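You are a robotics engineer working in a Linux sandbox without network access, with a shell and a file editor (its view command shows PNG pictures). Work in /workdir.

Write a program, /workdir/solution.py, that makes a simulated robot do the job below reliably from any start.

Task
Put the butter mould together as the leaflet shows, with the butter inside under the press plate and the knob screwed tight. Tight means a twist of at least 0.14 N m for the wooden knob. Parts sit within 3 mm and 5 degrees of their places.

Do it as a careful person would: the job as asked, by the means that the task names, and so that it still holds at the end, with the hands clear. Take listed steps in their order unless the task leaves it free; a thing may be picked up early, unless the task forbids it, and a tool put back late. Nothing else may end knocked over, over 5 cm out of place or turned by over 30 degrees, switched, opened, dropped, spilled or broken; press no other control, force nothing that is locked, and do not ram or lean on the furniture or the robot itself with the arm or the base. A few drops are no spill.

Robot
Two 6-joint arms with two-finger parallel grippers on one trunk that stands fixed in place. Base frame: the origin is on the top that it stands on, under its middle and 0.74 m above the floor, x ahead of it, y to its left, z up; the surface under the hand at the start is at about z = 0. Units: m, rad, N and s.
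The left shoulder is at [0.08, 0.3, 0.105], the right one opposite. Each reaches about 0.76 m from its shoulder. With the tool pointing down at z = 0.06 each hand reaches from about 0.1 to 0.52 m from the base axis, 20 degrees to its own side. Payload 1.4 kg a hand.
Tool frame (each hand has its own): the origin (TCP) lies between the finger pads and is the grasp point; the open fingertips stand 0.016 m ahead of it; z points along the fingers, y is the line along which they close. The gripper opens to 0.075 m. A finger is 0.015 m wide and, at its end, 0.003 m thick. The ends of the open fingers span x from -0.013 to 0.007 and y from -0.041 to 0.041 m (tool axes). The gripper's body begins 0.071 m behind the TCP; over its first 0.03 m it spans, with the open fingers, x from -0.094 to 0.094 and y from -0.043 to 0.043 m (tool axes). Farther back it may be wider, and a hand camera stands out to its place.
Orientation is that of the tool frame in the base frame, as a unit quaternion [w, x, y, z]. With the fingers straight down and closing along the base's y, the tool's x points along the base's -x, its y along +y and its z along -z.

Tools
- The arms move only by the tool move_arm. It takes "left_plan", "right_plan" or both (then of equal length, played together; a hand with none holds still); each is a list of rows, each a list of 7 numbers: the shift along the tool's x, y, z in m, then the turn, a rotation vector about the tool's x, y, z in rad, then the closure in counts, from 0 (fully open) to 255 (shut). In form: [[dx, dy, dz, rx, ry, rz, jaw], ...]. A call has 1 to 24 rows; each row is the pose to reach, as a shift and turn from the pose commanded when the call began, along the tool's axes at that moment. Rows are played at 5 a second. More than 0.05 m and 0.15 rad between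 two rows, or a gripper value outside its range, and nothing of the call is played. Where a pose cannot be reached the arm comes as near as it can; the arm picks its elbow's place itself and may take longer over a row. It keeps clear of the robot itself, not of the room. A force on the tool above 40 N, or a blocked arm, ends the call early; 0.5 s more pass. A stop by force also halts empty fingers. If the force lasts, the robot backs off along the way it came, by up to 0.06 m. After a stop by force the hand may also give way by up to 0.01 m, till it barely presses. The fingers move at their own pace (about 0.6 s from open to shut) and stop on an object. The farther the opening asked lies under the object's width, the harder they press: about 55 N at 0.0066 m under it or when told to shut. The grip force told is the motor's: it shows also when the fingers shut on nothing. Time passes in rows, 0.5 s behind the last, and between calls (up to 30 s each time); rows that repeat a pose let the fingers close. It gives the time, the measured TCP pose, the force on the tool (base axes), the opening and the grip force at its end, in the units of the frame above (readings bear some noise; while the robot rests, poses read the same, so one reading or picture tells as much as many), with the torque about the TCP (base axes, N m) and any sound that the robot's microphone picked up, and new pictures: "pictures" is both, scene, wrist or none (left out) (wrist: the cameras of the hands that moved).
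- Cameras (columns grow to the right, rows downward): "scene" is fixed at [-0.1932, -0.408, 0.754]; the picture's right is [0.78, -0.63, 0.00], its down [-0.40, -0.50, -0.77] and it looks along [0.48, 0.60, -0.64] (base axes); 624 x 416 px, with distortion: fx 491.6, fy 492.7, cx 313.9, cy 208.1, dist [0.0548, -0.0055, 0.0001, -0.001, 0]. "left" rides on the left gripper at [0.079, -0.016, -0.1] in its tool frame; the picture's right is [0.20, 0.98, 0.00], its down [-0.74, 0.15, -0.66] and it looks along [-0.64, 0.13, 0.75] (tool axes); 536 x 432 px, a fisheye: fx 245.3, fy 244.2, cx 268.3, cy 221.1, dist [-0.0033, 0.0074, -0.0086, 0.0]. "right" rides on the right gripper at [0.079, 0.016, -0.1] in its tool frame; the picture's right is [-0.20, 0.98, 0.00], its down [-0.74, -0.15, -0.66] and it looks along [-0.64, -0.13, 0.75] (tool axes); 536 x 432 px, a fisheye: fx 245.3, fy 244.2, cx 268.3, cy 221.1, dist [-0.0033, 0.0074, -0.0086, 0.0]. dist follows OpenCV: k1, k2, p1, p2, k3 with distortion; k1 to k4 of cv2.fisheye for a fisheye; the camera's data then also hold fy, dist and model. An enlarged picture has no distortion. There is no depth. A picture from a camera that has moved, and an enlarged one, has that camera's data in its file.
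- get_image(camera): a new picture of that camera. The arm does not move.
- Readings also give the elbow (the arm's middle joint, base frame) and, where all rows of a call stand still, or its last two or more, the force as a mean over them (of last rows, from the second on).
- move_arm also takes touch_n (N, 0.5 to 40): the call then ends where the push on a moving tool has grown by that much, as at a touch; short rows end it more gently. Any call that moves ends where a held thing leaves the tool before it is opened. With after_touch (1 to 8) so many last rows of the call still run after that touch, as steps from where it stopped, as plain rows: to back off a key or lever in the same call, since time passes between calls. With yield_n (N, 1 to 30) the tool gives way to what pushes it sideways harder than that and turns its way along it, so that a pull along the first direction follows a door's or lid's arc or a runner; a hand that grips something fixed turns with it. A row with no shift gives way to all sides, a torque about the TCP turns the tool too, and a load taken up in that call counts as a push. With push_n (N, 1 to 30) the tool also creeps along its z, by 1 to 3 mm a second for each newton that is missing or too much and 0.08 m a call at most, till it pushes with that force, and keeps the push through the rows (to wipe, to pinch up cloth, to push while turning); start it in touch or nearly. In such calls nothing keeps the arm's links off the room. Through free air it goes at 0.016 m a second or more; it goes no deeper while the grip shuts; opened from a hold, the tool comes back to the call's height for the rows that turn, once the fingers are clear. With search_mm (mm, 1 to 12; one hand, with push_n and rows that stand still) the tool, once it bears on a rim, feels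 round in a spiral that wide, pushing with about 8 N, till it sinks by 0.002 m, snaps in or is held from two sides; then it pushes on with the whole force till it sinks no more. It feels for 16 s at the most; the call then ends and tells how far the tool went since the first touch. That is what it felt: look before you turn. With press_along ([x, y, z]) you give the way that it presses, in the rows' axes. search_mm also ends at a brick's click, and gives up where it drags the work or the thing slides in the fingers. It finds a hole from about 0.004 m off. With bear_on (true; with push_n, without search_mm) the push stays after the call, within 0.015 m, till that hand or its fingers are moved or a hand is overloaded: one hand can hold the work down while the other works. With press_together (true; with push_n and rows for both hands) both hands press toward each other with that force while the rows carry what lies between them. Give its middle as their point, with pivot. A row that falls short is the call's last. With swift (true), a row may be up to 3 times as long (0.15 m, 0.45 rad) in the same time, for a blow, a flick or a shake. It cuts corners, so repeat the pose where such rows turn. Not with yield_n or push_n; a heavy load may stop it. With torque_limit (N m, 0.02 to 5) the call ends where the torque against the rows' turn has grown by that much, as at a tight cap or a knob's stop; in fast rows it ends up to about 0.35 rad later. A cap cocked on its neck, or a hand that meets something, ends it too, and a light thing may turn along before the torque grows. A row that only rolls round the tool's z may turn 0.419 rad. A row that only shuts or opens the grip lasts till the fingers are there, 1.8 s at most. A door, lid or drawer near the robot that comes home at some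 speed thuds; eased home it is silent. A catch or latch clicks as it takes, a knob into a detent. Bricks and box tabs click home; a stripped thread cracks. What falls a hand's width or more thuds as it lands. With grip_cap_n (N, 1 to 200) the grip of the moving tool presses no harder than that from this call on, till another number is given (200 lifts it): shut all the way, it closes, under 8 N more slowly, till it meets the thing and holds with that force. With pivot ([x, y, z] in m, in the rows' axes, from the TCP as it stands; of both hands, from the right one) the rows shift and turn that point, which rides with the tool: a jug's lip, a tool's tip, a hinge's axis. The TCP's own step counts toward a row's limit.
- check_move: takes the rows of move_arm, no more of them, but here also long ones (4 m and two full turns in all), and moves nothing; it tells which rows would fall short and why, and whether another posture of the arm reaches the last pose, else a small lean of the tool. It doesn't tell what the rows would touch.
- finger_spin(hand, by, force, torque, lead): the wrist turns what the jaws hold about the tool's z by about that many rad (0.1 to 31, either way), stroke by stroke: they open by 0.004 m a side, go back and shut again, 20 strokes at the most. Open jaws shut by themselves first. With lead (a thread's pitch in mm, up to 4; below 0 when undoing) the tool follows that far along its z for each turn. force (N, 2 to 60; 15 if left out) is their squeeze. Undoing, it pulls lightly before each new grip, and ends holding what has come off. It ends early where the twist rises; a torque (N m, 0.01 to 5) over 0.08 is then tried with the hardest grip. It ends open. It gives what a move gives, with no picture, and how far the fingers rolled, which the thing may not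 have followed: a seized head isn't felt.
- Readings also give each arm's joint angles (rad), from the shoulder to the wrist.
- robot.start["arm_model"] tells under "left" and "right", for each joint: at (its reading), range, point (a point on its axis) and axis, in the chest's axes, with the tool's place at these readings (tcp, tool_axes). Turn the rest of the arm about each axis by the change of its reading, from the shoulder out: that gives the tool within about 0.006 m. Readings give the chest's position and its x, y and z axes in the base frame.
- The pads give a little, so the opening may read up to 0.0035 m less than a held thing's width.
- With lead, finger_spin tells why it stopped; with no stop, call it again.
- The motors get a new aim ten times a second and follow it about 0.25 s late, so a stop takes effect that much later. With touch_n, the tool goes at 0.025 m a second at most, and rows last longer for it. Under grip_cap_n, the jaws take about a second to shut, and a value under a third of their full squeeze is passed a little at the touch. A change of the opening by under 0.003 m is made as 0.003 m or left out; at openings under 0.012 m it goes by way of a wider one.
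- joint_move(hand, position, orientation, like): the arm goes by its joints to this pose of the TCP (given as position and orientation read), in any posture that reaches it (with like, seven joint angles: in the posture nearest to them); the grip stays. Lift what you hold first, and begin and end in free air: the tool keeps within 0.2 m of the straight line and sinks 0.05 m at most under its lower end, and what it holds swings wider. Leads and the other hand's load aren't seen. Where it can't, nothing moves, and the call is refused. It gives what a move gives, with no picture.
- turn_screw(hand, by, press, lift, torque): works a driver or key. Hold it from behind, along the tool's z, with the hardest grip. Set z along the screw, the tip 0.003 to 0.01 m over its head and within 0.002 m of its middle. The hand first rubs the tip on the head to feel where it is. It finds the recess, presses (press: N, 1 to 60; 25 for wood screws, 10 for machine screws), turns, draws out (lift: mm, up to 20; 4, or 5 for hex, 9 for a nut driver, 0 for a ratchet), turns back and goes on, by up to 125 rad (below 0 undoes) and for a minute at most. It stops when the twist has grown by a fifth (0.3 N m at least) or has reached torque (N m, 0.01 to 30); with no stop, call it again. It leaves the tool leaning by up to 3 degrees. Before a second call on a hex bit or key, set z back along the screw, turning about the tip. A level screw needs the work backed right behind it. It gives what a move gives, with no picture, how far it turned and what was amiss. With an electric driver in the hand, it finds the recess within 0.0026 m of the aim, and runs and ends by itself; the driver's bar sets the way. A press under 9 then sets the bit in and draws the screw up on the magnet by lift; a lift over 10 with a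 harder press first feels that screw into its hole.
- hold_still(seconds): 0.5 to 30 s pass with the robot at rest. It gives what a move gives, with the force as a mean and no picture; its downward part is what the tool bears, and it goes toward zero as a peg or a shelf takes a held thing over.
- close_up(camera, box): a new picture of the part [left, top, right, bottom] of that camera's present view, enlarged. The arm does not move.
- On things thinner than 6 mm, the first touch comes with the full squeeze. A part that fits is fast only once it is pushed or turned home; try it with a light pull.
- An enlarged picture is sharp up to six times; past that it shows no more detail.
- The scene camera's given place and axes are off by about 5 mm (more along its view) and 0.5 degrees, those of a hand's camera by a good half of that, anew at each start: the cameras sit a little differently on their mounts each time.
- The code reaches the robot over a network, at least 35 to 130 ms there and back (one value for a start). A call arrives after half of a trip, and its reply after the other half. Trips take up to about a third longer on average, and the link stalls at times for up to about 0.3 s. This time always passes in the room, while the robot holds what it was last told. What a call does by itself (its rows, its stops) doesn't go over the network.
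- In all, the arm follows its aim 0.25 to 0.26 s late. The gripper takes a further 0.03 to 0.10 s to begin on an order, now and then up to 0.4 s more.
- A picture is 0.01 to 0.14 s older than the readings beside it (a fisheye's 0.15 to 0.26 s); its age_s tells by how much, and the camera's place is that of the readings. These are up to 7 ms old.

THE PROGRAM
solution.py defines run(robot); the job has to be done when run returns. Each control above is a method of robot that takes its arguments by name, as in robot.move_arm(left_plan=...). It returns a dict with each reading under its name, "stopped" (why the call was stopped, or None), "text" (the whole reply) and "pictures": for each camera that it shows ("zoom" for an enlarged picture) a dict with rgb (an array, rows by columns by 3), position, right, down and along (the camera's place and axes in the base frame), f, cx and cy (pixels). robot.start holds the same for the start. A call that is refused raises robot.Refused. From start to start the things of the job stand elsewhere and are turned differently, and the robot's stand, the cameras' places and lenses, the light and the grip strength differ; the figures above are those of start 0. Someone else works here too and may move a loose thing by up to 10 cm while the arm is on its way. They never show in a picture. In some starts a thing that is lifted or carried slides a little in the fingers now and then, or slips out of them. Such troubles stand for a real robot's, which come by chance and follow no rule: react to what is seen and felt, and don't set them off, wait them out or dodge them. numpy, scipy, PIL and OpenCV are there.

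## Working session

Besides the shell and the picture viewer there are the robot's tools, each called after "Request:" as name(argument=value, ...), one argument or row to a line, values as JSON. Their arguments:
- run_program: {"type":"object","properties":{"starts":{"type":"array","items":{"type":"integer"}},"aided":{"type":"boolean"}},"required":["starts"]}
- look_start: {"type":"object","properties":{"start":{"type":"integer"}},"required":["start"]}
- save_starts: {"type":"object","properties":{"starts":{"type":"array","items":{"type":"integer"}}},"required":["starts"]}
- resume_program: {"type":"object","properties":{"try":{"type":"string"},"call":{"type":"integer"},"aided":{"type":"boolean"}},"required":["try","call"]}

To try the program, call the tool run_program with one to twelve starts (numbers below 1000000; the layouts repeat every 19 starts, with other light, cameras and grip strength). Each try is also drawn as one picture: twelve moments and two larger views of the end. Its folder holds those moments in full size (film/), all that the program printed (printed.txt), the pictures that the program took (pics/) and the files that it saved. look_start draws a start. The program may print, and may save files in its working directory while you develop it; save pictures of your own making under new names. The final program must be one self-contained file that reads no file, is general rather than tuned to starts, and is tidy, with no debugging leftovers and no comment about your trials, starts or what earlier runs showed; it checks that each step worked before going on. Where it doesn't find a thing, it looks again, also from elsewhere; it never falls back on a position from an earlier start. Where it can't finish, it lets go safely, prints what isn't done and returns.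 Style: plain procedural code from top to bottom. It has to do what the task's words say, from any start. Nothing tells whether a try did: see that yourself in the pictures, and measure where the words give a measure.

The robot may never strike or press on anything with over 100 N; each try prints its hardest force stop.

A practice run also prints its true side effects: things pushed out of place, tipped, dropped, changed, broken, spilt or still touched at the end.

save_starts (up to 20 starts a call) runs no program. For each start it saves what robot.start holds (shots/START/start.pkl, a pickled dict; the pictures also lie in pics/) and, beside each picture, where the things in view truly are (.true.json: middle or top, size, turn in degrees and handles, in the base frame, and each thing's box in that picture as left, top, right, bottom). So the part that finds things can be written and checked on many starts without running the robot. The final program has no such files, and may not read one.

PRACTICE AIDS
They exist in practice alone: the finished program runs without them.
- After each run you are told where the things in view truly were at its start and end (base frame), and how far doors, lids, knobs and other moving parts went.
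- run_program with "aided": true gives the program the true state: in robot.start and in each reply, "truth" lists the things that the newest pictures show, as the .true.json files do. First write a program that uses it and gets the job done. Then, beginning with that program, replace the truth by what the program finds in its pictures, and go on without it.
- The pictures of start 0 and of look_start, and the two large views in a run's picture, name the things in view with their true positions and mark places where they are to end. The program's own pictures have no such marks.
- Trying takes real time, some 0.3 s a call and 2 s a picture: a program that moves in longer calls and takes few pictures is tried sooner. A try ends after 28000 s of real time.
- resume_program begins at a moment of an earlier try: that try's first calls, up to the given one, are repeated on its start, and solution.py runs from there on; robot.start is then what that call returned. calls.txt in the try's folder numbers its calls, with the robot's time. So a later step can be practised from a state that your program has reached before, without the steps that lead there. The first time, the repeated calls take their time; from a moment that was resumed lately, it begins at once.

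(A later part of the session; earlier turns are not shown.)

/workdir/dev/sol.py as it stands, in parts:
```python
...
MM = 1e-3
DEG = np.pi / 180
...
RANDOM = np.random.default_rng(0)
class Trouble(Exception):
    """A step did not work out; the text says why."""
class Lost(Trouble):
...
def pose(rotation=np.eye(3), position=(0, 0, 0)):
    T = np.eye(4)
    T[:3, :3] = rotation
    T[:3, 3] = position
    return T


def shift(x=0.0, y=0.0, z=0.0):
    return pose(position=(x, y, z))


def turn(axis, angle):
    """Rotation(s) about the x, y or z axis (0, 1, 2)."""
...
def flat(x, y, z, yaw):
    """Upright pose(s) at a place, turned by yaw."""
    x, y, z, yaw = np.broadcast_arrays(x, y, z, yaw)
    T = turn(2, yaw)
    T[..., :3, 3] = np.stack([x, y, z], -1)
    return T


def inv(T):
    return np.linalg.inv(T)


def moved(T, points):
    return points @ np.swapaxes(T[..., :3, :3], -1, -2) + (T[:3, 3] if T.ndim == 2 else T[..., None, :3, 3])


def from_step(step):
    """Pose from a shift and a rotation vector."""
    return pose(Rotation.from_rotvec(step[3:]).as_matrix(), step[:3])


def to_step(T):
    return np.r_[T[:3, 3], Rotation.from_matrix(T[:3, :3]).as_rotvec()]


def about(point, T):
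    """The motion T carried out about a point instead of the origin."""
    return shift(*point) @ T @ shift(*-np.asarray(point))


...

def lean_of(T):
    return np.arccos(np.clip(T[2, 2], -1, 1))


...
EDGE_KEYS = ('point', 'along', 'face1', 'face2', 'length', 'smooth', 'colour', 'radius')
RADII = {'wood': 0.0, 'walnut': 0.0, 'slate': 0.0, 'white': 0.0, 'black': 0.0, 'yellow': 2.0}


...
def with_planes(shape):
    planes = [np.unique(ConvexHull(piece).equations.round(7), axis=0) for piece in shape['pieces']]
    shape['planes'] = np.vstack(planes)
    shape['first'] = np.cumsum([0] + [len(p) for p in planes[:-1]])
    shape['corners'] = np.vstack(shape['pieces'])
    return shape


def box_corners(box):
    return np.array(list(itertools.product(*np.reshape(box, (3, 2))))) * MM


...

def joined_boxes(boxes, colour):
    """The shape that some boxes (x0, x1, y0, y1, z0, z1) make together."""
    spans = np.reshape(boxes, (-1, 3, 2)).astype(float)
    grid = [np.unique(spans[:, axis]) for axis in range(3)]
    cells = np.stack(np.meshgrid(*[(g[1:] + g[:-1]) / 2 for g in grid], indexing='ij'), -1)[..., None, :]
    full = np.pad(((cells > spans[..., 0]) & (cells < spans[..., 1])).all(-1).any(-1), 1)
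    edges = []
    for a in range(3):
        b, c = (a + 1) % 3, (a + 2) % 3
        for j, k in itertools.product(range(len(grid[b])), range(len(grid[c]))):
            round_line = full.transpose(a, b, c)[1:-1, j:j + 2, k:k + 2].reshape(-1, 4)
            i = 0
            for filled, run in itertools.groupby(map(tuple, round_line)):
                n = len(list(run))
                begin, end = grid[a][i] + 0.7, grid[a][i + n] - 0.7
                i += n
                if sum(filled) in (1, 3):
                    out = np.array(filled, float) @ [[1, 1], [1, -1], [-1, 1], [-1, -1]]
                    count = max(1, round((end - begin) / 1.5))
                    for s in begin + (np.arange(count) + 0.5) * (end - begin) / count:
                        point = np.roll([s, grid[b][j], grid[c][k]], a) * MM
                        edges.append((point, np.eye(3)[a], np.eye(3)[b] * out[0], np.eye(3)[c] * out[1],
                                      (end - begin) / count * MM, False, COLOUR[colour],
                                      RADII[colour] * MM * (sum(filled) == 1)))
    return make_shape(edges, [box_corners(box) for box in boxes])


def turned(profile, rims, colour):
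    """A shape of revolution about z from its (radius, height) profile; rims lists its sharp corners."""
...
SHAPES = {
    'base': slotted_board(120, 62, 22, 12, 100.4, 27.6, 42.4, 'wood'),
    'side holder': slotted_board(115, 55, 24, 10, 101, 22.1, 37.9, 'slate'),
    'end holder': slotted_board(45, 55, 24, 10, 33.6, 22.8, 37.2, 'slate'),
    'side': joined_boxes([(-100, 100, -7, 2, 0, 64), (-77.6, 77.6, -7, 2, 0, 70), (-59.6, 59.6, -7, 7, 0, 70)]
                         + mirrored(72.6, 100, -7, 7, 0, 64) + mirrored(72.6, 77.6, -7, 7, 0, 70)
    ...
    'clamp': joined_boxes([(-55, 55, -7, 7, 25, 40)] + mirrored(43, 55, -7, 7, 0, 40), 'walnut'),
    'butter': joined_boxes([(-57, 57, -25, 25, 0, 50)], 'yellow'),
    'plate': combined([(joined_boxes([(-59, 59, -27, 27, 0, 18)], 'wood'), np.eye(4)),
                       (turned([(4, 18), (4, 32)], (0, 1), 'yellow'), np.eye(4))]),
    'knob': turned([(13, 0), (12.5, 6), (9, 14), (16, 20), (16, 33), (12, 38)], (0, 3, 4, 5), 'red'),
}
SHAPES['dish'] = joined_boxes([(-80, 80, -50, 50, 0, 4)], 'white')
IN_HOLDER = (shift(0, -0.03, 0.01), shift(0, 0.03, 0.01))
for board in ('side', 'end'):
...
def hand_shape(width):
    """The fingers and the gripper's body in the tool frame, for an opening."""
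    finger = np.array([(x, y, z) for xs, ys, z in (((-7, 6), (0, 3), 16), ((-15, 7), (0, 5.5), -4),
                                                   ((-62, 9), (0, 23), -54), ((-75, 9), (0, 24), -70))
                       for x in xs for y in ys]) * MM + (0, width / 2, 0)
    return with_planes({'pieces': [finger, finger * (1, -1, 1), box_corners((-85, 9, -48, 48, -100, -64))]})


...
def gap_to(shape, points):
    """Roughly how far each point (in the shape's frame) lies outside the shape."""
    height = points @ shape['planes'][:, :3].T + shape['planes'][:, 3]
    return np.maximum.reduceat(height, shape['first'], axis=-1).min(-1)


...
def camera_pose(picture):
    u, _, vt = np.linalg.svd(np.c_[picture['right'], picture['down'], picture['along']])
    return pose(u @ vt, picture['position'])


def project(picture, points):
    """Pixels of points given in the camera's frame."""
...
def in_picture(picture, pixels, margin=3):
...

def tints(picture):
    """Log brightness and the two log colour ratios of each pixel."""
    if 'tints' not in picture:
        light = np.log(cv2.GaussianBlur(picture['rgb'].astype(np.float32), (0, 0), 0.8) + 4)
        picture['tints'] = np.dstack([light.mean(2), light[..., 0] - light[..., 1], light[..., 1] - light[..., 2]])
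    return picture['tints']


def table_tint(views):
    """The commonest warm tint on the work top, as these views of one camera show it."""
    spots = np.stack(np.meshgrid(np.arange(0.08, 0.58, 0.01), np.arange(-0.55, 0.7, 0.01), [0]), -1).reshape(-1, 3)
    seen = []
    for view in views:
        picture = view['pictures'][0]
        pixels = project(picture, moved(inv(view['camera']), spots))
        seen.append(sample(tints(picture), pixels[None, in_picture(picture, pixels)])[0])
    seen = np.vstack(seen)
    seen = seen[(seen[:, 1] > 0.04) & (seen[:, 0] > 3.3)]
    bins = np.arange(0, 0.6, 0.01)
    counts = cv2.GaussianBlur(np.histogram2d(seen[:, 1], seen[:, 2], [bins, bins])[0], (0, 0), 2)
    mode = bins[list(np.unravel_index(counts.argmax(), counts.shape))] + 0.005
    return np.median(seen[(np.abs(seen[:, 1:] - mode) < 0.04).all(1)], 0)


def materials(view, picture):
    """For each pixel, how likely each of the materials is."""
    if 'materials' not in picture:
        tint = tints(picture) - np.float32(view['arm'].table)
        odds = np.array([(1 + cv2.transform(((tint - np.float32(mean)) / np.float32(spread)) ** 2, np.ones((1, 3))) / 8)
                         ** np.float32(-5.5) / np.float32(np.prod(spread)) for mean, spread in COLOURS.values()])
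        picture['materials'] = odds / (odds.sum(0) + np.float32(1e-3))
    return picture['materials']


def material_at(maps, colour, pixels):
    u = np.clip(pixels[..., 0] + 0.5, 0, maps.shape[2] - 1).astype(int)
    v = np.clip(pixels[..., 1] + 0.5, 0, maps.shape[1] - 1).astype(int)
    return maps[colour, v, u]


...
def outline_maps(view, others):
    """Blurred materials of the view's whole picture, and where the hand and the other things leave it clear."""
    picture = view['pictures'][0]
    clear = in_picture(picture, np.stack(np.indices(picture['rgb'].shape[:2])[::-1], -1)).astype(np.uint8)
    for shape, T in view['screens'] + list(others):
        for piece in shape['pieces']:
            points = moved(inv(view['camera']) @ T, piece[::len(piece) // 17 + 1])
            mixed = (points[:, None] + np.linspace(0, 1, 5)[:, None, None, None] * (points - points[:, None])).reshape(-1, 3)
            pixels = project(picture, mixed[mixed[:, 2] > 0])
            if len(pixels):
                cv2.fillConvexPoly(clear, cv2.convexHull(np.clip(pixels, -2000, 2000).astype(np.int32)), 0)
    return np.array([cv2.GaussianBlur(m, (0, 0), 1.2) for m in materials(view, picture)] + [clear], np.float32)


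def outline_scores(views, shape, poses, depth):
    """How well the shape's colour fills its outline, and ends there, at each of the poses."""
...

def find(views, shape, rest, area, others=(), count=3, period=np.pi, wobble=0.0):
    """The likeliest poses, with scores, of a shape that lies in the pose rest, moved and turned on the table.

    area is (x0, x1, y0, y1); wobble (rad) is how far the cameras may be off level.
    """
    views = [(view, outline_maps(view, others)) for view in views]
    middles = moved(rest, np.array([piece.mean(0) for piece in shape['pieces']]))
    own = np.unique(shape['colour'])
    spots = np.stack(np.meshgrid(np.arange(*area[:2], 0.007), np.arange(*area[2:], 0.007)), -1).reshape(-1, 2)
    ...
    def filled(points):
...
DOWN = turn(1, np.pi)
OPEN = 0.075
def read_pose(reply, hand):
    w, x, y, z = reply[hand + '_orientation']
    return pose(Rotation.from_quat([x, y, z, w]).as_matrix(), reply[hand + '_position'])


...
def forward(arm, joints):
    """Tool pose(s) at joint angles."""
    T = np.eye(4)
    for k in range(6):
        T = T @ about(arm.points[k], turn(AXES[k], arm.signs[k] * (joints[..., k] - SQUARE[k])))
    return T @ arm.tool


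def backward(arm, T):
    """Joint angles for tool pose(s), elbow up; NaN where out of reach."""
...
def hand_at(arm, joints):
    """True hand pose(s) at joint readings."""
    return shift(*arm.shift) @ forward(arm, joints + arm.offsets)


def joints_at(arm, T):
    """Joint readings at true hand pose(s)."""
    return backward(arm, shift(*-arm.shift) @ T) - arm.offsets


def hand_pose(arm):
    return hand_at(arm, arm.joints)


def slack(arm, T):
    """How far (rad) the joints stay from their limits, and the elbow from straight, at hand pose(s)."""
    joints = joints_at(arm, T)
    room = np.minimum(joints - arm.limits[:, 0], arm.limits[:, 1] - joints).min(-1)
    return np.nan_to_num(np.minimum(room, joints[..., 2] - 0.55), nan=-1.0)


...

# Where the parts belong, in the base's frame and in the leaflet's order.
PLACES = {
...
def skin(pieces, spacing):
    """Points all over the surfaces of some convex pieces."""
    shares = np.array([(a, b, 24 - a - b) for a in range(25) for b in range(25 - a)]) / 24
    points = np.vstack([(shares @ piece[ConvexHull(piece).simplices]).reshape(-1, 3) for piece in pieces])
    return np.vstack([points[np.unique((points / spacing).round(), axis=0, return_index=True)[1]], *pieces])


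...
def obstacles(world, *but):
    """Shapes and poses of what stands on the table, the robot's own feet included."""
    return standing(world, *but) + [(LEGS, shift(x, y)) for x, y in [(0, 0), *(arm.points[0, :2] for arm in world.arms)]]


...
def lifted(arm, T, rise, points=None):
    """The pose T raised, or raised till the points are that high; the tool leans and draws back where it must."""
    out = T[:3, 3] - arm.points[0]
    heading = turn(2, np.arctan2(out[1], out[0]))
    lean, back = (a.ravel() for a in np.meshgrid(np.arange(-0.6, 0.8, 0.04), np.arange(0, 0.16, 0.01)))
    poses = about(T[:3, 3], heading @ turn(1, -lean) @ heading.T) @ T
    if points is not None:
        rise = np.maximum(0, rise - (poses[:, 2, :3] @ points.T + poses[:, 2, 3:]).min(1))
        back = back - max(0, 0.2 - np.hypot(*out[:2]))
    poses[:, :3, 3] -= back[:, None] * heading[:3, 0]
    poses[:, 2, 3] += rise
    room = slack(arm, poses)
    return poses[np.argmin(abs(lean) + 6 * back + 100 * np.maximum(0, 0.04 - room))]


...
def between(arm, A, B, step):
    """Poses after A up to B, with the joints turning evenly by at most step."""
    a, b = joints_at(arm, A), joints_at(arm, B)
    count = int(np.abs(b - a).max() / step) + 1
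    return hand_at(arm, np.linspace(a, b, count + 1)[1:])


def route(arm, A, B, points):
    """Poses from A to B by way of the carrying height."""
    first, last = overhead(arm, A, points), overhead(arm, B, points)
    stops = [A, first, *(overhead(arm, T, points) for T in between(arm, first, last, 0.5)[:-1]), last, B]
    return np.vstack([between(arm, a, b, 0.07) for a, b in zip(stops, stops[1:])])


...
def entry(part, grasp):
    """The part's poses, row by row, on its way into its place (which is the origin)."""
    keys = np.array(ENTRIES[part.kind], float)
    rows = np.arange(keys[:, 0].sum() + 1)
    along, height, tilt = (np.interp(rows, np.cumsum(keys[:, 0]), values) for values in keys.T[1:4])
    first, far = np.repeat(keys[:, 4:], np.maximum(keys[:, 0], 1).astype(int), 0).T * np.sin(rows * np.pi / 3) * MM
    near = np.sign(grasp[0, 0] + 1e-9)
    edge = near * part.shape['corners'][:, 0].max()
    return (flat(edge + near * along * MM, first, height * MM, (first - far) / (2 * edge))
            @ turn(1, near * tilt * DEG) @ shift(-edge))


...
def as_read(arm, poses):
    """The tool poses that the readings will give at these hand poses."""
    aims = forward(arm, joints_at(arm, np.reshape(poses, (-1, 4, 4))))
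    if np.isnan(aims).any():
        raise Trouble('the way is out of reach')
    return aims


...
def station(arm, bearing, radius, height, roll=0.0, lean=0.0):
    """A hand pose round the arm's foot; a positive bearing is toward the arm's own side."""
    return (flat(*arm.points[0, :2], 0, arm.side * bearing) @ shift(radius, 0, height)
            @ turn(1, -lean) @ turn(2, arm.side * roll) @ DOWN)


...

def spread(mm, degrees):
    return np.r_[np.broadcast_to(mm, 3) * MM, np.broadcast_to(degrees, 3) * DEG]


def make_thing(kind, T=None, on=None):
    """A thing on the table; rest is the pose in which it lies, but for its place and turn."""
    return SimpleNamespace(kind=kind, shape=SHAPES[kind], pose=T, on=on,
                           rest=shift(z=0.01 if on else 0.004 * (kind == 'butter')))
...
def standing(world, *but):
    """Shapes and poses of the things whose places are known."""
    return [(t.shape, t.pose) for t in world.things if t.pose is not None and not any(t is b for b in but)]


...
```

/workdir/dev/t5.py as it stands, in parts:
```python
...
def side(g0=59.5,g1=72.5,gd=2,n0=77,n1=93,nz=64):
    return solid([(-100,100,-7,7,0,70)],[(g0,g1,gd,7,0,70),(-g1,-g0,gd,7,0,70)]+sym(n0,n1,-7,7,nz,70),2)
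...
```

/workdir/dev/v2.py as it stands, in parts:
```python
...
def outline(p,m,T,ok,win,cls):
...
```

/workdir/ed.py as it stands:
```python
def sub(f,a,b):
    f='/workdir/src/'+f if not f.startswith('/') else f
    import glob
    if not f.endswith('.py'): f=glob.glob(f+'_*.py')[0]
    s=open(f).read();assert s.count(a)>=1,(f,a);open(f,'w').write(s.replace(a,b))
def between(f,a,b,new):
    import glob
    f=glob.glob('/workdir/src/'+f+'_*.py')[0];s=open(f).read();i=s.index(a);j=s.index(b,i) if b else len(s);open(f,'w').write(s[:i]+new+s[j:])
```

```bash
cd /workdir
cp -r src src_ctx3
python3 - <<'E'
from ed import *
sub('a',"RADII = {'wood': 0.0, 'walnut': 0.0, 'slate': 0.0, 'white': 0.0, 'black': 0.0, 'yellow': 2.0}\n","")
sub('a',"def joined_boxes(boxes, colour):\n    \"\"\"The shape that some boxes (x0, x1, y0, y1, z0, z1) make together.\"\"\"","def joined_boxes(boxes, colour, radius=0.8):\n    \"\"\"The shape that some boxes (x0, x1, y0, y1, z0, z1) make together, with its outer edges rounded.\"\"\"")
sub('a',"RADII[colour] * MM * (sum(filled) == 1)","radius * MM * (sum(filled) == 1)")
sub('a',"joined_boxes([(-57, 57, -25, 25, 0, 50)], 'yellow')","joined_boxes([(-57, 57, -24, 24, 1, 49)], 'yellow', 2.5)")
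sub('a',"[(-59, 59, -27, 27, 0, 18)], 'wood')","[(-59, 59, -27, 27, 0, 20)], 'wood', 0.5)")
sub('a',"turned([(4, 18), (4, 32)]","turned([(4, 20), (4, 32)]")
sub('a',"""    'knob': turned([(13, 0), (12.5, 6), (9, 14), (16, 20), (16, 33), (12, 38)], (0, 3, 4, 5), 'red'),
}
SHAPES['dish'] = joined_boxes([(-80, 80, -50, 50, 0, 4)], 'white')
""","""    'knob': turned([(13, 0), (12.5, 6), (9, 14), (16, 20), (16, 33), (12, 38)], (0, 3, 4, 5), 'red'),
    'dish': joined_boxes([(-80, 80, -50, 50, 0, 4)], 'white'),
}
""")
sub('a',"    shape['corners'] = np.vstack(shape['pieces'])\n","    shape['corners'] = np.vstack(shape['pieces'])\n    shape['middle'] = (shape['corners'].min(0) + shape['corners'].max(0)) / 2\n")
sub('a','''def lean_of(T):
    return np.arccos(np.clip(T[2, 2], -1, 1))
''','''def spread(mm, degrees):
    """Sizes for the three shifts and the three turns of a step."""
    return np.r_[np.broadcast_to(mm, 3) * MM, np.broadcast_to(degrees, 3) * DEG]


QUARTER_TURNS = np.array([pose(R) for R in Rotation.create_group('O').as_matrix().round()])
''')
sub('f','''def spread(mm, degrees):
    return np.r_[np.broadcast_to(mm, 3) * MM, np.broadcast_to(degrees, 3) * DEG]


''','')
between('b','def find(',None,'''def filled(views, shape, points):
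    """How much of the shape's colour the views show at each set of points."""
    total, weight = np.zeros((2, len(points)))
    for view, maps in views:
        pixels = project(view['pictures'][0], moved(inv(view['camera']), points))
        clear = material_at(maps, -1, pixels)
        total += (sum(material_at(maps, colour, pixels) for colour in np.unique(shape['colour'])) * clear).sum(1)
        weight += clear.sum(1)
    return total / np.maximum(weight, 0.5 * points.shape[1])


def find(views, shape, rests, area, others, count, jitter):
    """The likeliest poses, with scores, of a shape that lies in about one of the poses rests, shifted on the table.

    area is (x0, x1, y0, y1); jitter is how far the pose may lie from those tried.
    """
    views = [(view, outline_maps(view, others)) for view in views]
    spots = np.stack(np.meshgrid(np.arange(*area[:2], 0.007), np.arange(*area[2:], 0.007), [0]), -1).reshape(-1, 3)
    top = np.median(moved(rests, shape['corners'])[..., 2].max(1))
    spots = spots[filled(views, shape, spots[:, None] + np.linspace(0.1, 0.9, 5)[:, None] * (0, 0, top)) > 0.08]
    if not len(spots):
        return []
    middles = np.array([piece.mean(0) for piece in shape['pieces']])
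    probes = shape['point'][::len(shape['point']) // 14 + 1]
    probes = moved(rests, 0.75 * probes + 0.25 * middles[np.linalg.norm(probes[:, None] - middles, axis=-1).argmin(1)])
    pairs = RANDOM.permutation(len(spots) * len(rests))[:200000]
    fills = np.concatenate([filled(views, shape, spots[some // len(rests), None] + probes[some % len(rests)])
                            for some in np.array_split(pairs, len(pairs) // 10000 + 1)])
    spot, rest = np.divmod(pairs[np.argsort(-fills)[:1000 + 250 * count]], len(rests))
    poses = flat(*spots[spot].T, 0) @ rests[rest]
    scores = outline_scores(views, shape, poses, 0.006)
    found = []
    while len(found) < count and scores.max() > 0.1:
        T = poses[scores.argmax()]
        near = np.linalg.norm((poses - T)[:, :3] @ np.r_[shape['middle'], 1], axis=1) < 0.03
        scores[near & (poses[:, 2, :3] @ T[2, :3] > 0.9)] = 0
        for size in (1, 1, 0.7, 0.5, 0.3, 0.2):
            steps = RANDOM.normal(size=(40, 6)) * size * jitter
            tried = np.array([T] + [about(moved(T, shape['middle']), from_step(step)) @ T for step in steps])
            score = outline_scores(views, shape, tried, 0.003 + 0.002 * size)
            T = tried[score.argmax()]
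        found.append((score.max(), T))
    return sorted(found, key=lambda pair: -pair[0])
''')
sub('b',"        picture['materials'] = odds / (odds.sum(0) + np.float32(1e-3))","        picture['materials'] = np.float16(odds / (odds.sum(0) + np.float32(1e-3)))")
sub('b',"    return maps[colour, v, u]","    return np.float32(maps[colour, v, u])")
sub('b',"[cv2.GaussianBlur(m, (0, 0), 1.2) for m in materials(view, picture)] + [clear], np.float32)","[cv2.GaussianBlur(np.float32(m), (0, 0), 1.2) for m in materials(view, picture)] + [clear], np.float16)")
between('b','def tints(','def table_tint','''def tints(picture):
    """Log brightness and the two log colour ratios of each pixel."""
    light = np.log(cv2.GaussianBlur(picture['rgb'].astype(np.float32), (0, 0), 0.8) + 4)
    return np.dstack([light.mean(2), light[..., 0] - light[..., 1], light[..., 1] - light[..., 2]])


''')
E
python3 - <<'E'
import pickle,numpy as np
s=pickle.load(open('/workdir/shots/0/start.pkl','rb'));print(np.round(s['arm_model']['left']['range'],2));print(np.round(s['arm_model']['left']['point'],3))
E
```

```text
[[-2.58  3.02]
 [-1.54  2.06]
 [ 0.    0.  ]
 [ 0.03  3.05]
 [-1.54  1.54]
 [ 0.03  3.11]
 [-2.06  2.06]]
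[[ 0.06   0.3   -0.041]
 [ 0.08   0.3    0.   ]
 [ 0.08   0.3    0.   ]
 [ 0.194  0.299  0.238]
 [ 0.446  0.297  0.236]
 [ 0.485  0.297  0.162]
 [ 0.445  0.297  0.127]]
```

```bash
cd /workdir; cat > src/d_plan.py <<'E'


# ---------------------------------------------------------------- the parts and their places

# Where the parts belong, in the base's frame and in the leaflet's order.
PLACES = {
    'side': [flat(0, -0.035, 0.012, 0), flat(0, 0.035, 0.012, np.pi)],
    'end': [flat(x, 0, 0.022, np.pi / 2) for x in (-0.066, 0.066)],
    'clamp': [flat(x, 0, 0.052, np.pi / 2) for x in (-0.0854, 0.0854)],
    'butter': [shift(z=0.022)],
    'plate': [shift(z=0.072)],
    'knob': [shift(z=0.092)],
}

# How a part is held to be put in (mm): the width between the fingers, the height of their
# tips over its foot, and how far they rise to be well clear of it.
GRIPS = {'side': (14, 42, 40), 'end': (12, 35, 37), 'clamp': (14, 27, 25), 'butter': (48, 37, 25),
         'plate': (54, 8, 37), 'knob': (32, 10, 40)}

# The blocks by which a part that has fallen over can be taken.
BLOCKS = {
    'side': [(-75, 75, -7, 7, 0, 70)],
    'end': [(-32.5, 32.5, -6, 6, 0, 60)],
    'clamp': [(-42, 42, -7, 7, 25, 40), (-55, -43, -7, 7, 0, 40), (43, 55, -7, 7, 0, 40)],
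    'butter': [(-57, 57, -24, 24, 0, 50)],
    'plate': [(-59, 59, -27, 27, 0, 20)],
    'knob': [(-16, 16, -16, 16, 14, 38), (-13, 13, -13, 13, 0, 10)],
}

# A tight part goes in tilted, with the lower edge that the camera sees first.  It sways while it
# sinks, till that edge finds the gap, slides up to the gap's end and is then laid level.  Each line:
# the rows to get there, that edge's offset along the part and its height over its place (mm), the
# tilt (degrees), how far this edge and the far one sway across, and how far the part sways along (mm).
ENTRIES = {
    'side': ((0, -4, 15, 4, 0, 0, 0), (24, -4, 5, 4, 2.5, 2.5, 0), (6, -3, -1, 4, 2.5, 2.5, 0), (6, 5, -1, 4, 1, 1, 0),
             (18, 5, -3, 0, 1, 2.5, 0), (6, 2, -6, -1, 1, 2, 0), (3, 0, -5, 0, 0, 0, 0)),
    'end': ((0, -2, 65, 8, 0, 0, 0), (24, -2, 56, 8, 2, 2, 0), (6, 2.5, 55, 8, 1, 1, 0), (24, 2.5, 54, 0, 1, 2.5, 0),
            (6, 1.5, 47, 0, 1, 2.5, 0)),
    'clamp': ((0, 4, 36, 7, 0, 0, 0), (5, 4, 16, 7, 0, 0, 0), (5, -2, 16, 7, 0, 0, 0), (6, -2, 15, 0, 0, 0, 0),
              (3, 0, 9, 0, 0, 0, 0), (18, 0, 3, 0, 2, 2, 0), (12, 0, 1, 0, 3.5, 3.5, 0), (6, 0, -4, 0, 2, 3.5, 0),
              (3, 0, -4, 0, 0, 0, 0)),
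    'butter': ((0, 0, 66, 0, 0, 0, 0), (12, 0, 52, 0, 1, 1, 0)),
    'plate': ((0, -3, 15, 4, 0, 0, 0), (24, -3, 5, 4, 2.5, 2.5, 0), (6, 4, 4, 4, 1, 1, 0), (24, 3.5, 1, 0, 1, 3, 0),
              (3, 0, 0, 0, 0, 0, 0)),
    'knob': ((0, 0, 16, 0, 0, 0, 0), (12, 0, 9.5, 0, 1, 1, 1), (12, 0, 7, 0, 2.5, 2.5, 2.5), (3, 0, 4, 0, 0, 0, 0)),
}

# In mm over its place: a part that lies lower than the first height has found its way in.  It is
# then lowered to the second one and let go, and has to stand lower than the third one.
HEIGHTS = {'side': (4, -5, 3.5), 'end': (55.5, -5, 3.5), 'clamp': (3.2, -4, 3.2), 'butter': (59, 23, 6),
           'plate': (6, 0, 4), 'knob': (9.8, 4, 9.8)}


def turns_of(world, kind):
    """The poses, in the base's frame, in which a part fills one of the places that are left."""
    angles = np.arange(0, 2 * np.pi, {'side': 2, 'knob': 0.125}.get(kind, 1) * np.pi)
    return (np.array(world.places[kind])[:, None] @ turn(2, angles)).reshape(-1, 4, 4)


def righted(thing, T):
    """Of the poses in which a thing looks the same as at T, the most upright one."""
    if thing.kind == 'knob':
        return T @ turn(2, np.arctan2(T[2, 1], T[2, 0]))
    corners = thing.shape['corners']
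    same = [S for S in about(thing.shape['middle'], QUARTER_TURNS)
            if np.linalg.norm(moved(S, corners)[:, None] - corners, axis=-1).min(1).max() < MM]
    return max(T @ same, key=lambda T: T[2, 2])


def look_alikes(thing, T):
    """The pose T, and others in which the thing has nearly the same outline."""
    turns = {'side': [turn(axis, np.pi) for axis in range(3)], 'end': [turn(1, np.pi / 2)]}.get(thing.kind, [])
    return [T] + [T @ about(thing.shape['middle'], S) for S in turns]


def entry(part, hand):
    """The part's poses, row by row, on its way into its place (which is the origin)."""
    keys = np.array(ENTRIES[part.kind], float)
    rows = np.arange(keys[:, 0].sum() + 1)
    along, height, tilt = (np.interp(rows, np.cumsum(keys[:, 0]), values) for values in keys.T[1:4])
    sways = np.repeat(keys[:, 4:], np.maximum(keys[:, 0], 1).astype(int), 0).T * MM
    first, far, lengthwise = sways * np.sin((rows + [[0], [0], [1.5]]) * np.pi / 3)
    near = np.sign(hand[0, 0] + 1e-9)
    edge = near * part.shape['corners'][:, 0].max()
    return (flat(edge + near * along * MM + lengthwise, first, height * MM, (first - far) / (2 * edge))
            @ turn(1, near * tilt * DEG) @ shift(-edge))


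# ---------------------------------------------------------------- ways through free air

CARRY = 0.105  # hand and load travel this high, over everything on the table
FOOT = joined_boxes([(-45, 45, -45, 45, 0, 150)], 'black')
WRIST = [box_corners((-94, -8, -36, 36, -230, -71)), box_corners((-10, 96, -30, 30, -140, -88))]


def skin(pieces, spacing):
    """Points all over the surfaces of some convex pieces."""
    shares = np.array([(a, b, 24 - a - b) for a in range(25) for b in range(25 - a)]) / 24
    points = np.vstack([(shares @ piece[ConvexHull(piece).simplices]).reshape(-1, 3) for piece in pieces])
    return np.vstack([points[np.unique((points / spacing).round(), axis=0, return_index=True)[1]], *pieces])


FINGER = skin(hand_shape(0)['pieces'][:1], 0.006)
PALM = skin(hand_shape(0)['pieces'][2:] + WRIST, 0.016)


def hand_points(opening):
    finger = FINGER + (0, opening / 2, 0)
    return np.vstack([finger, finger * (1, -1, 1), PALM])


def whole_hand(opening):
    return with_planes({'pieces': hand_shape(opening)['pieces'] + WRIST})


def standing(world, *but):
    """Shapes and poses of the things whose places are known."""
    return [(t.shape, t.pose) for t in world.things if not t.lost and not any(t is b for b in but)]


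def obstacles(world, *but):
    """Shapes and poses of what stands on the table, the robot's own feet included."""
    return standing(world, *but) + [(FOOT, shift(x, y)) for x, y in [(0, 0), *(arm.points[0, :2] for arm in world.arms)]]


def clearance(poses, points, things, table=0.0):
    """The least gap, up to 0.03, that points riding at these poses leave to the things and the table."""
    points = moved(np.array(poses), points).reshape(-1, 3)
    gap = points[:, 2].min() - table
    for shape, T in things:
        corners = moved(T, shape['corners'])
        near = points[((points > corners.min(0) - 0.03) & (points < corners.max(0) + 0.03)).all(1)]
        if len(near):
            gap = min(gap, gap_to(shape, moved(inv(T), near)).min())
    return min(gap, 0.03)


def straight(A, B, count):
    """Poses from A on to B's position."""
    return flat(*(np.linspace(0, 1, count) * (B - A)[:3, 3:]), 0) @ A


def lifted(arm, T, rise, points=None):
    """The pose T raised, or raised till the points are that high; the tool leans and draws back where it must."""
    out = T[:3, 3] - arm.points[0]
    heading = turn(2, np.arctan2(out[1], out[0]))
    lean, back = (a.ravel() for a in np.meshgrid(np.arange(-0.6, 0.8, 0.04), np.arange(0, 0.16, 0.01)))
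    poses = about(T[:3, 3], heading @ turn(1, -lean) @ heading.T) @ T
    if points is not None:
        rise = np.maximum(0, rise - (poses[:, 2, :3] @ points.T + poses[:, 2, 3:]).min(1))
        back = back - max(0, 0.2 - np.hypot(*out[:2]))
    poses[:, :3, 3] -= back[:, None] * heading[:3, 0]
    poses[:, 2, 3] += rise
    room = slack(arm, poses)
    return poses[np.argmin(abs(lean) + 6 * back + 100 * np.maximum(0, 0.04 - room))]


def between(arm, A, B, step):
    """Poses after A up to B, with the joints turning evenly by at most step."""
    a, b = joints_at(arm, A), joints_at(arm, B)
    if np.isnan(b - a).any():
        raise Trouble('the way is out of reach')
    return hand_at(arm, np.linspace(a, b, int(np.abs(b - a).max() / step) + 2)[1:])


def route(arm, A, B, points):
    """Poses from A to B by way of the carrying height."""
    first, last = (lifted(arm, T, CARRY, points) for T in (A, B))
    stops = [A, first, *(lifted(arm, T, CARRY, points) for T in between(arm, first, last, 0.5)[:-1]), last, B]
    return np.vstack([between(arm, a, b, 0.07) for a, b in zip(stops, stops[1:])])


def station(arm, bearing, radius, height, roll=0.0, lean=0.0):
    """A hand pose round the arm's foot; a positive bearing is toward the arm's own side."""
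    return (flat(*arm.points[0, :2], 0, arm.side * bearing) @ shift(radius, 0, height)
            @ turn(1, -lean) @ turn(2, arm.side * roll) @ DOWN)


REST = (0.9, 0.2, 0.155)


# ---------------------------------------------------------------- choosing arm and grasp
# A grasp holds the hand's pose in the part's frame, its pose before it goes in, and the width that it closes on.

TIP = 0.016


def pitched(tips, width, clear, pitches):
    """Grasps with the fingertips at a pose whose z points away from the part."""
    poses = tips @ flat(0, 0, 0.007 * abs(np.sin(pitches)), 0) @ turn(1, pitches) @ DOWN @ shift(z=-TIP)
    return [SimpleNamespace(pose=T, hover=shift(*clear * tips[:3, 2]) @ T, width=width) for T in poses]


def usual_grasps(part):
    """The ways to hold a part for putting it in."""
    width, height, clear = np.array(GRIPS[part.kind]) * MM
    return [grasp for spin in np.arange(0, 2 * np.pi, np.pi / 8 if part.kind == 'knob' else np.pi)
            for grasp in pitched(flat(0, 0, height, spin), width, clear, np.arange(-0.7, 0.71, 0.1))]


def all_grasps(part):
    """The ways to hold a part from any of its sides."""
    grasps = []
    for block, R in itertools.product(BLOCKS[part.kind], QUARTER_TURNS):
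        spans = np.reshape(block, (3, 2)) * MM
        length, width, height = abs(np.ptp(spans, axis=1) @ R[:3, :3])
        depth = min(0.022, height - 0.0025)
        for along in {0, min(0, 0.015 - length / 2) * 0.8, max(0, length / 2 - 0.015) * 0.8} if width < OPEN else ():
            tips = shift(*spans.mean(1)) @ R @ shift(along, 0, height / 2 - depth)
            grasps += pitched(tips, width, depth + 0.02, np.arange(-0.9, 0.91, 0.15))
    return [grasp for grasp in grasps if gap_to(part.shape, moved(grasp.pose, hand_points(grasp.width))).min() > -MM]


def effort(world, parts, grasps, most_lean=1.0):
    """How awkward it is for each arm, with each grasp, at each of a part's poses; infinite where it can't."""
    parts = np.reshape(parts, (-1, 4, 4))
    poses, hovers = (np.array(each)[:, None] for each in zip(*((g.pose, g.hover) for g in grasps)))
    lean = np.arccos(np.clip(-poses[:, 0, :3, 2] @ parts[:, 2, :3].T, -1, 1))
    costs = np.full((2, *lean.shape), np.inf)
    g, k = np.nonzero(lean < most_lean)
    for arm, cost in zip(world.arms, costs):
        room = np.minimum(slack(arm, parts[k] @ poses[g, 0]), slack(arm, parts[k] @ hovers[g, 0]))
        cost[g, k] = np.where(room > 0.03, lean[g, k] + 0.03 / np.maximum(room, 0.03), np.inf)
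    return costs


def cheapest(costs, fine):
    """The index of the least finite cost that passes a test, or None."""
    for index in zip(*np.unravel_index(np.argsort(costs, axis=None)[:400], costs.shape)):
        if np.isfinite(costs[index]) and fine(*index):
            return index
    return None


def sweep(T, grasp):
    """The hand's poses on its way to a part at T."""
    return T @ straight(grasp.hover, grasp.pose, 5)


def picks(world, part, grasps):
    """Those grasps that can take the part where it lies, each with its opening, and their costs for each arm."""
    costs = effort(world, part.pose, grasps)[..., 0]
    things = obstacles(world, part)
    for g in np.nonzero(np.isfinite(costs).any(0))[0]:
        grasp = grasps[g]
        for room in (0.02, 0.008):
            grasp.opening = min(OPEN, grasp.width + room)
            gap = clearance(sweep(part.pose, grasp), hand_points(grasp.opening), things + [(part.shape, part.pose)], -0.003)
            if gap > 0.001:
                break
        costs[:, g] += 0.001 / gap + 0.008 / room if gap > 0.001 else np.inf
    usable = np.isfinite(costs).any(0)
    return list(itertools.compress(grasps, usable)), costs[:, usable]


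def puts(world, part, grasps):
    """What it costs each arm to put the part in with each grasp at each of its places."""
    places = world.mould.pose @ turns_of(world, part.kind)
    ways = [entry(part, grasp.pose)[[-1, 0]] @ grasp.pose for grasp in grasps]
    return 2 * effort(world, places, [SimpleNamespace(pose=last, hover=shift(z=0.005) @ first) for last, first in ways])


def free_spots(world, part):
    """Upright poses for a part on the bare table, and what it costs to go on from each."""
    hull = ConvexHull(world.extent).equations
    x, y, yaw = RANDOM.uniform((0.14, -0.45, 0), (0.48, 0.55, 2 * np.pi), (4000, 3)).T
    spots = flat(x, y, 0, yaw)[(np.c_[x, y] @ hull[:, :2].T + hull[:, 2]).max(1) < 0]
    taken = np.ones((400, 800), np.uint8)
    for shape, T in obstacles(world, part):
        cv2.fillConvexPoly(taken, cv2.convexHull((moved(T, shape['corners'])[:, 1::-1] * 500 + (400, 0)).astype(np.int32)), 0)
    gaps = cv2.distanceTransform(taken, cv2.DIST_L2, 3) / 500
    cells = (moved(spots, part.shape['point'][::8])[..., :2] * 500 + (0, 400)).astype(int)
    gap = gaps[cells[..., 0], cells[..., 1]].min(1)
    roomy = np.nonzero(gap > 0.012)[0][:500]
    spots, grasps = spots[roomy], usual_grasps(part)[:45]
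    onward = (effort(world, spots, grasps) + puts(world, part, grasps).min(2, keepdims=True)).min((0, 1))
    return spots, np.minimum(onward, 10 + 10 * abs(spots[:, 1, 3])) + 0.02 / gap[roomy]


def has_room(world, part, T, grasp, opening):
    """Whether the hand can leave a part at T."""
    return clearance(sweep(T, grasp), hand_points(min(OPEN, opening)), obstacles(world, part), -0.002) > 0


def plan_meeting(world, part, grasps, to_pick):
    """The arm and grasp to take a fallen part with, the other hand's grasp, and the pose in the air where they meet."""
    seconds = [grasp for grasp in all_grasps(part) if grasp.pose[2, 2] < -0.72 and (grasp.hover - grasp.pose)[2, 3] > 0.01]
    meetings = np.tile(np.eye(4), (1500, 1, 1))
    meetings[:, :3, :3] = Rotation.random(1500, RANDOM).as_matrix()
    meetings[:, :3, 3] = RANDOM.uniform((0.24, -0.04, 0.18), (0.38, 0.04, 0.25), (1500, 3))
    meetings = meetings @ shift(*-part.shape['middle'])
    giving, taking = (effort(world, meetings, each, 1.35) ** 2 for each in (grasps, seconds))
    where, costs = np.zeros((2, len(grasps), len(seconds)), int), np.zeros((2, len(grasps), len(seconds)))
    for a, g in np.ndindex(2, len(grasps)):
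        both = giving[a, g] + taking[1 - a]
        where[a, g], costs[a, g] = both.argmin(1), both.min(1) + 2 * to_pick[a, g]

    def apart(a, g, s):
        T = meetings[where[a, g, s]]
        seconds[s].opening = min(OPEN, seconds[s].width + 0.02)
        pairs = [(world.arms[a], grasps[g], seconds[s]), (world.arms[1 - a], seconds[s], grasps[g])]
        if any(clearance(sweep(T, own), hand_points(own.opening), [(whole_hand(other.opening), T @ other.pose)]) < 0.008
               for _, own, other in pairs):
            return False
        return all(clearance(route(arm, T @ own.hover, station(arm, *REST), PALM), hand_points(own.opening),
                             [(whole_hand(other.opening), T @ other.pose), (part.shape, T)]) > 0.008
                   for arm, own, other in pairs)

    index = cheapest(costs, apart)
    if index is None:
        raise Trouble(f'neither hand can stand the {part.kind} up')
    a, g, s = index
    return SimpleNamespace(arm=world.arms[a], grasp=grasps[g], place=None, second=seconds[s], meeting=meetings[where[index]])


def plan_move(world, part):
    """How to bring a part straight to one of its places, or else upright to a spot from where that can be done."""
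    places = turns_of(world, part.kind)
    grasps, to_pick = picks(world, part, usual_grasps(part))
    if grasps:
        goals = world.mould.pose @ shift(z=max(HEIGHTS[part.kind][1], 0) * MM + 0.004) @ places
        index = cheapest(to_pick[..., None] + puts(world, part, grasps),
                         lambda a, g, k: has_room(world, part, goals[k], grasps[g], grasps[g].width + 0.004))
        if index:
            return SimpleNamespace(arm=world.arms[index[0]], grasp=grasps[index[1]], place=places[index[2]], second=None)
    if not grasps or part.pose[2, 2] < 0.9:
        grasps, to_pick = picks(world, part, all_grasps(part))
    if not grasps:
        raise Trouble(f'neither hand can get at the {part.kind}')
    spots, onward = free_spots(world, part)
    costs = to_pick[..., None] + effort(world, spots, grasps) + onward
    costs[:, [clearance([grasp.pose], hand_points(grasp.opening), []) < 0.002 for grasp in grasps]] = np.inf
    index = cheapest(costs, lambda a, g, k: has_room(world, part, spots[k], grasps[g], grasps[g].opening))
    if index:
        return SimpleNamespace(arm=world.arms[index[0]], grasp=grasps[index[1]], place=None, second=None)
    return plan_meeting(world, part, grasps, to_pick)
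E
cat > src/e_move.py <<'E'


# ---------------------------------------------------------------- moving and looking

FRICTION = 0.22 * DEG  # by about this much a moving joint trails its command


def note(world, reply):
    """Takes over the readings of a reply, and notices a part that has slipped out."""
    for arm in world.arms:
        arm.joints = backward(arm, read_pose(reply, arm.hand))
        arm.width = reply[arm.hand + '_width']
    for arm in world.arms:
        if arm.holds and arm.opening == 0 and (arm.width < arm.grasp.width - 0.008
                                               or 'left the tool' in (reply['stopped'] or '') and arm is world.moving):
            part, arm.holds, arm.opening = arm.holds, None, OPEN
            part.pose, part.lost = hand_pose(arm) @ arm.grip, True
            raise Trouble(f'the {part.kind} slipped out of the fingers')


def play(world, arm, aims, **options):
    """Plays rows of tool poses, as the readings have them; arm.aim keeps the one that was last commanded."""
    jaw = round(255 * (1 - arm.opening / OPEN))
    world.moving = arm
    for first in range(0, len(aims), 24):
        chunk = aims[first:first + 24]
        rows = [[*map(float, to_step(T)), jaw] for T in inv(arm.aim) @ chunk]
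        reply = world.robot.move_arm(**{arm.hand + '_plan': rows}, **options)
        arm.aim = read_pose(reply, arm.hand) if reply['stopped'] else chunk[-1]
        note(world, reply)
        if reply['stopped'] and 'torque_limit' in options:
            break
        if reply['stopped']:
            raise Trouble('a move was stopped: ' + reply['stopped'])
    return reply


def readings_at(arm, poses):
    """The joint readings at hand poses."""
    joints = joints_at(arm, np.reshape(poses, (-1, 4, 4)))
    if np.isnan(joints).any() or (abs(joints - arm.limits.mean(1)) > np.ptp(arm.limits, axis=1) / 2 + 0.02).any():
        raise Trouble('the way is out of reach')
    return joints


def paced(arm, joints, stride):
    """Rows that follow a path of joint readings, at most stride and 0.14 rad apart."""
    rows, aims = [arm.aim], forward(arm, joints)
    while len(aims):
        ahead = np.array([to_step(T) for T in inv(rows[-1]) @ aims])
        sizes = np.maximum(np.linalg.norm(ahead[:, :3], axis=1) / stride, np.linalg.norm(ahead[:, 3:], axis=1) / 0.14)
        within = np.argmax(np.r_[sizes, 2] > 1)
        rows.append(aims[within - 1] if within else rows[-1] @ from_step(ahead[0] / np.ceil(sizes[0])))
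        aims = aims[within:]
    return np.array(rows[1:] + rows[-1:])


def follow(world, arm, poses, stride=0.035):
    """Moves the hand to a pose in free air, or along a path."""
    play(world, arm, paced(arm, readings_at(arm, poses), stride))


def settle(world, arm, poses, stride=0.035):
    """As follow, but a fading shake frees the joints of their friction, so that the sag that is left can be taken out."""
    joints = readings_at(arm, poses)
    shake = np.outer(np.linspace(0.8, 0, 11) * (-1) ** np.arange(11) * DEG, (1, 1, -1, 1, 1, 1))
    reply = play(world, arm, np.vstack([paced(arm, joints, stride), forward(arm, joints[-1] + shake)]))
    arm.aim = read_pose(reply, arm.hand)


def feel(world, arm, poses):
    """Plays hand poses that lie close together, one a row, with each joint's command ahead by its friction."""
    joints = readings_at(arm, poses)
    lead = FRICTION * np.tanh(np.diff(joints, axis=0, prepend=[arm.joints]) / (0.1 * DEG))
    play(world, arm, np.vstack([paced(arm, joints[:1] + lead[:1], 0.01)[:-1], forward(arm, joints + lead)]))


def set_fingers(world, arm, opening, **options):
    arm.opening = opening
    play(world, arm, np.array([arm.aim] * 2), **options)


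def way_to(arm, T):
    """Poses that bring the hand, with its load, to T by way of the carrying height."""
    points = hand_points(max(arm.width, arm.opening))
    if arm.holds:
        points = np.vstack([points, moved(arm.grip, arm.holds.shape['corners'])])
    return route(arm, hand_pose(arm), T, points)


def rest(world, arm):
    """Takes an arm out of the way."""
    T = station(arm, *REST)
    if np.linalg.norm((hand_pose(arm) - T)[:3, 3]) > 0.03:
        follow(world, arm, way_to(arm, T))


def partner(world, arm):
    return next(other for other in world.arms if other is not arm)


def look(world, arm):
    """A view from the hand's camera."""
    picture = world.robot.get_image(camera=arm.hand)['pictures'][arm.hand]
    arm.joints = backward(arm, camera_pose(picture) @ inv(arm.given_mount))
    other = partner(world, arm)
    return posed({'pictures': [picture], 'arm': arm, 'joints': arm.joints,
                  'screens': [(hand_shape(arm.width), None), (whole_hand(other.width), hand_pose(other))]})


def posed(view):
    """Sets a view's camera and hand where the arm's present calibration puts them."""
    hand = hand_at(view['arm'], view['joints'])
    view['camera'] = hand @ view['arm'].mount
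    view['screens'][0] = view['screens'][0][0], hand
    return view


def enlarge(world, view, points, least=130):
    """Adds to the view an enlarged picture of what lies round some points."""
    whole = view['pictures'][0]
    pixels = project(whole, moved(inv(view['camera']), np.reshape(points, (-1, 3))))
    pixels = pixels[in_picture(whole, pixels)]
    if len(pixels):
        middle = (pixels.min(0) + pixels.max(0)) / 2
        half = np.clip(np.ptp(pixels, axis=0).max() + 12, least, 300) / 2
        corner = np.clip(middle - half, 0, np.array(whole['rgb'].shape[1::-1]) - 2 * half)
        box = [int(v) for v in (*corner, *(corner + 2 * half))]
        view['pictures'].append(world.robot.close_up(camera=view['arm'].hand, box=box)['pictures']['zoom'])


def close_view(world, arm, thing):
    view = look(world, arm)
    enlarge(world, view, moved(thing.pose, thing.shape['point']))
    return view
E
```

```text
(no output)
```

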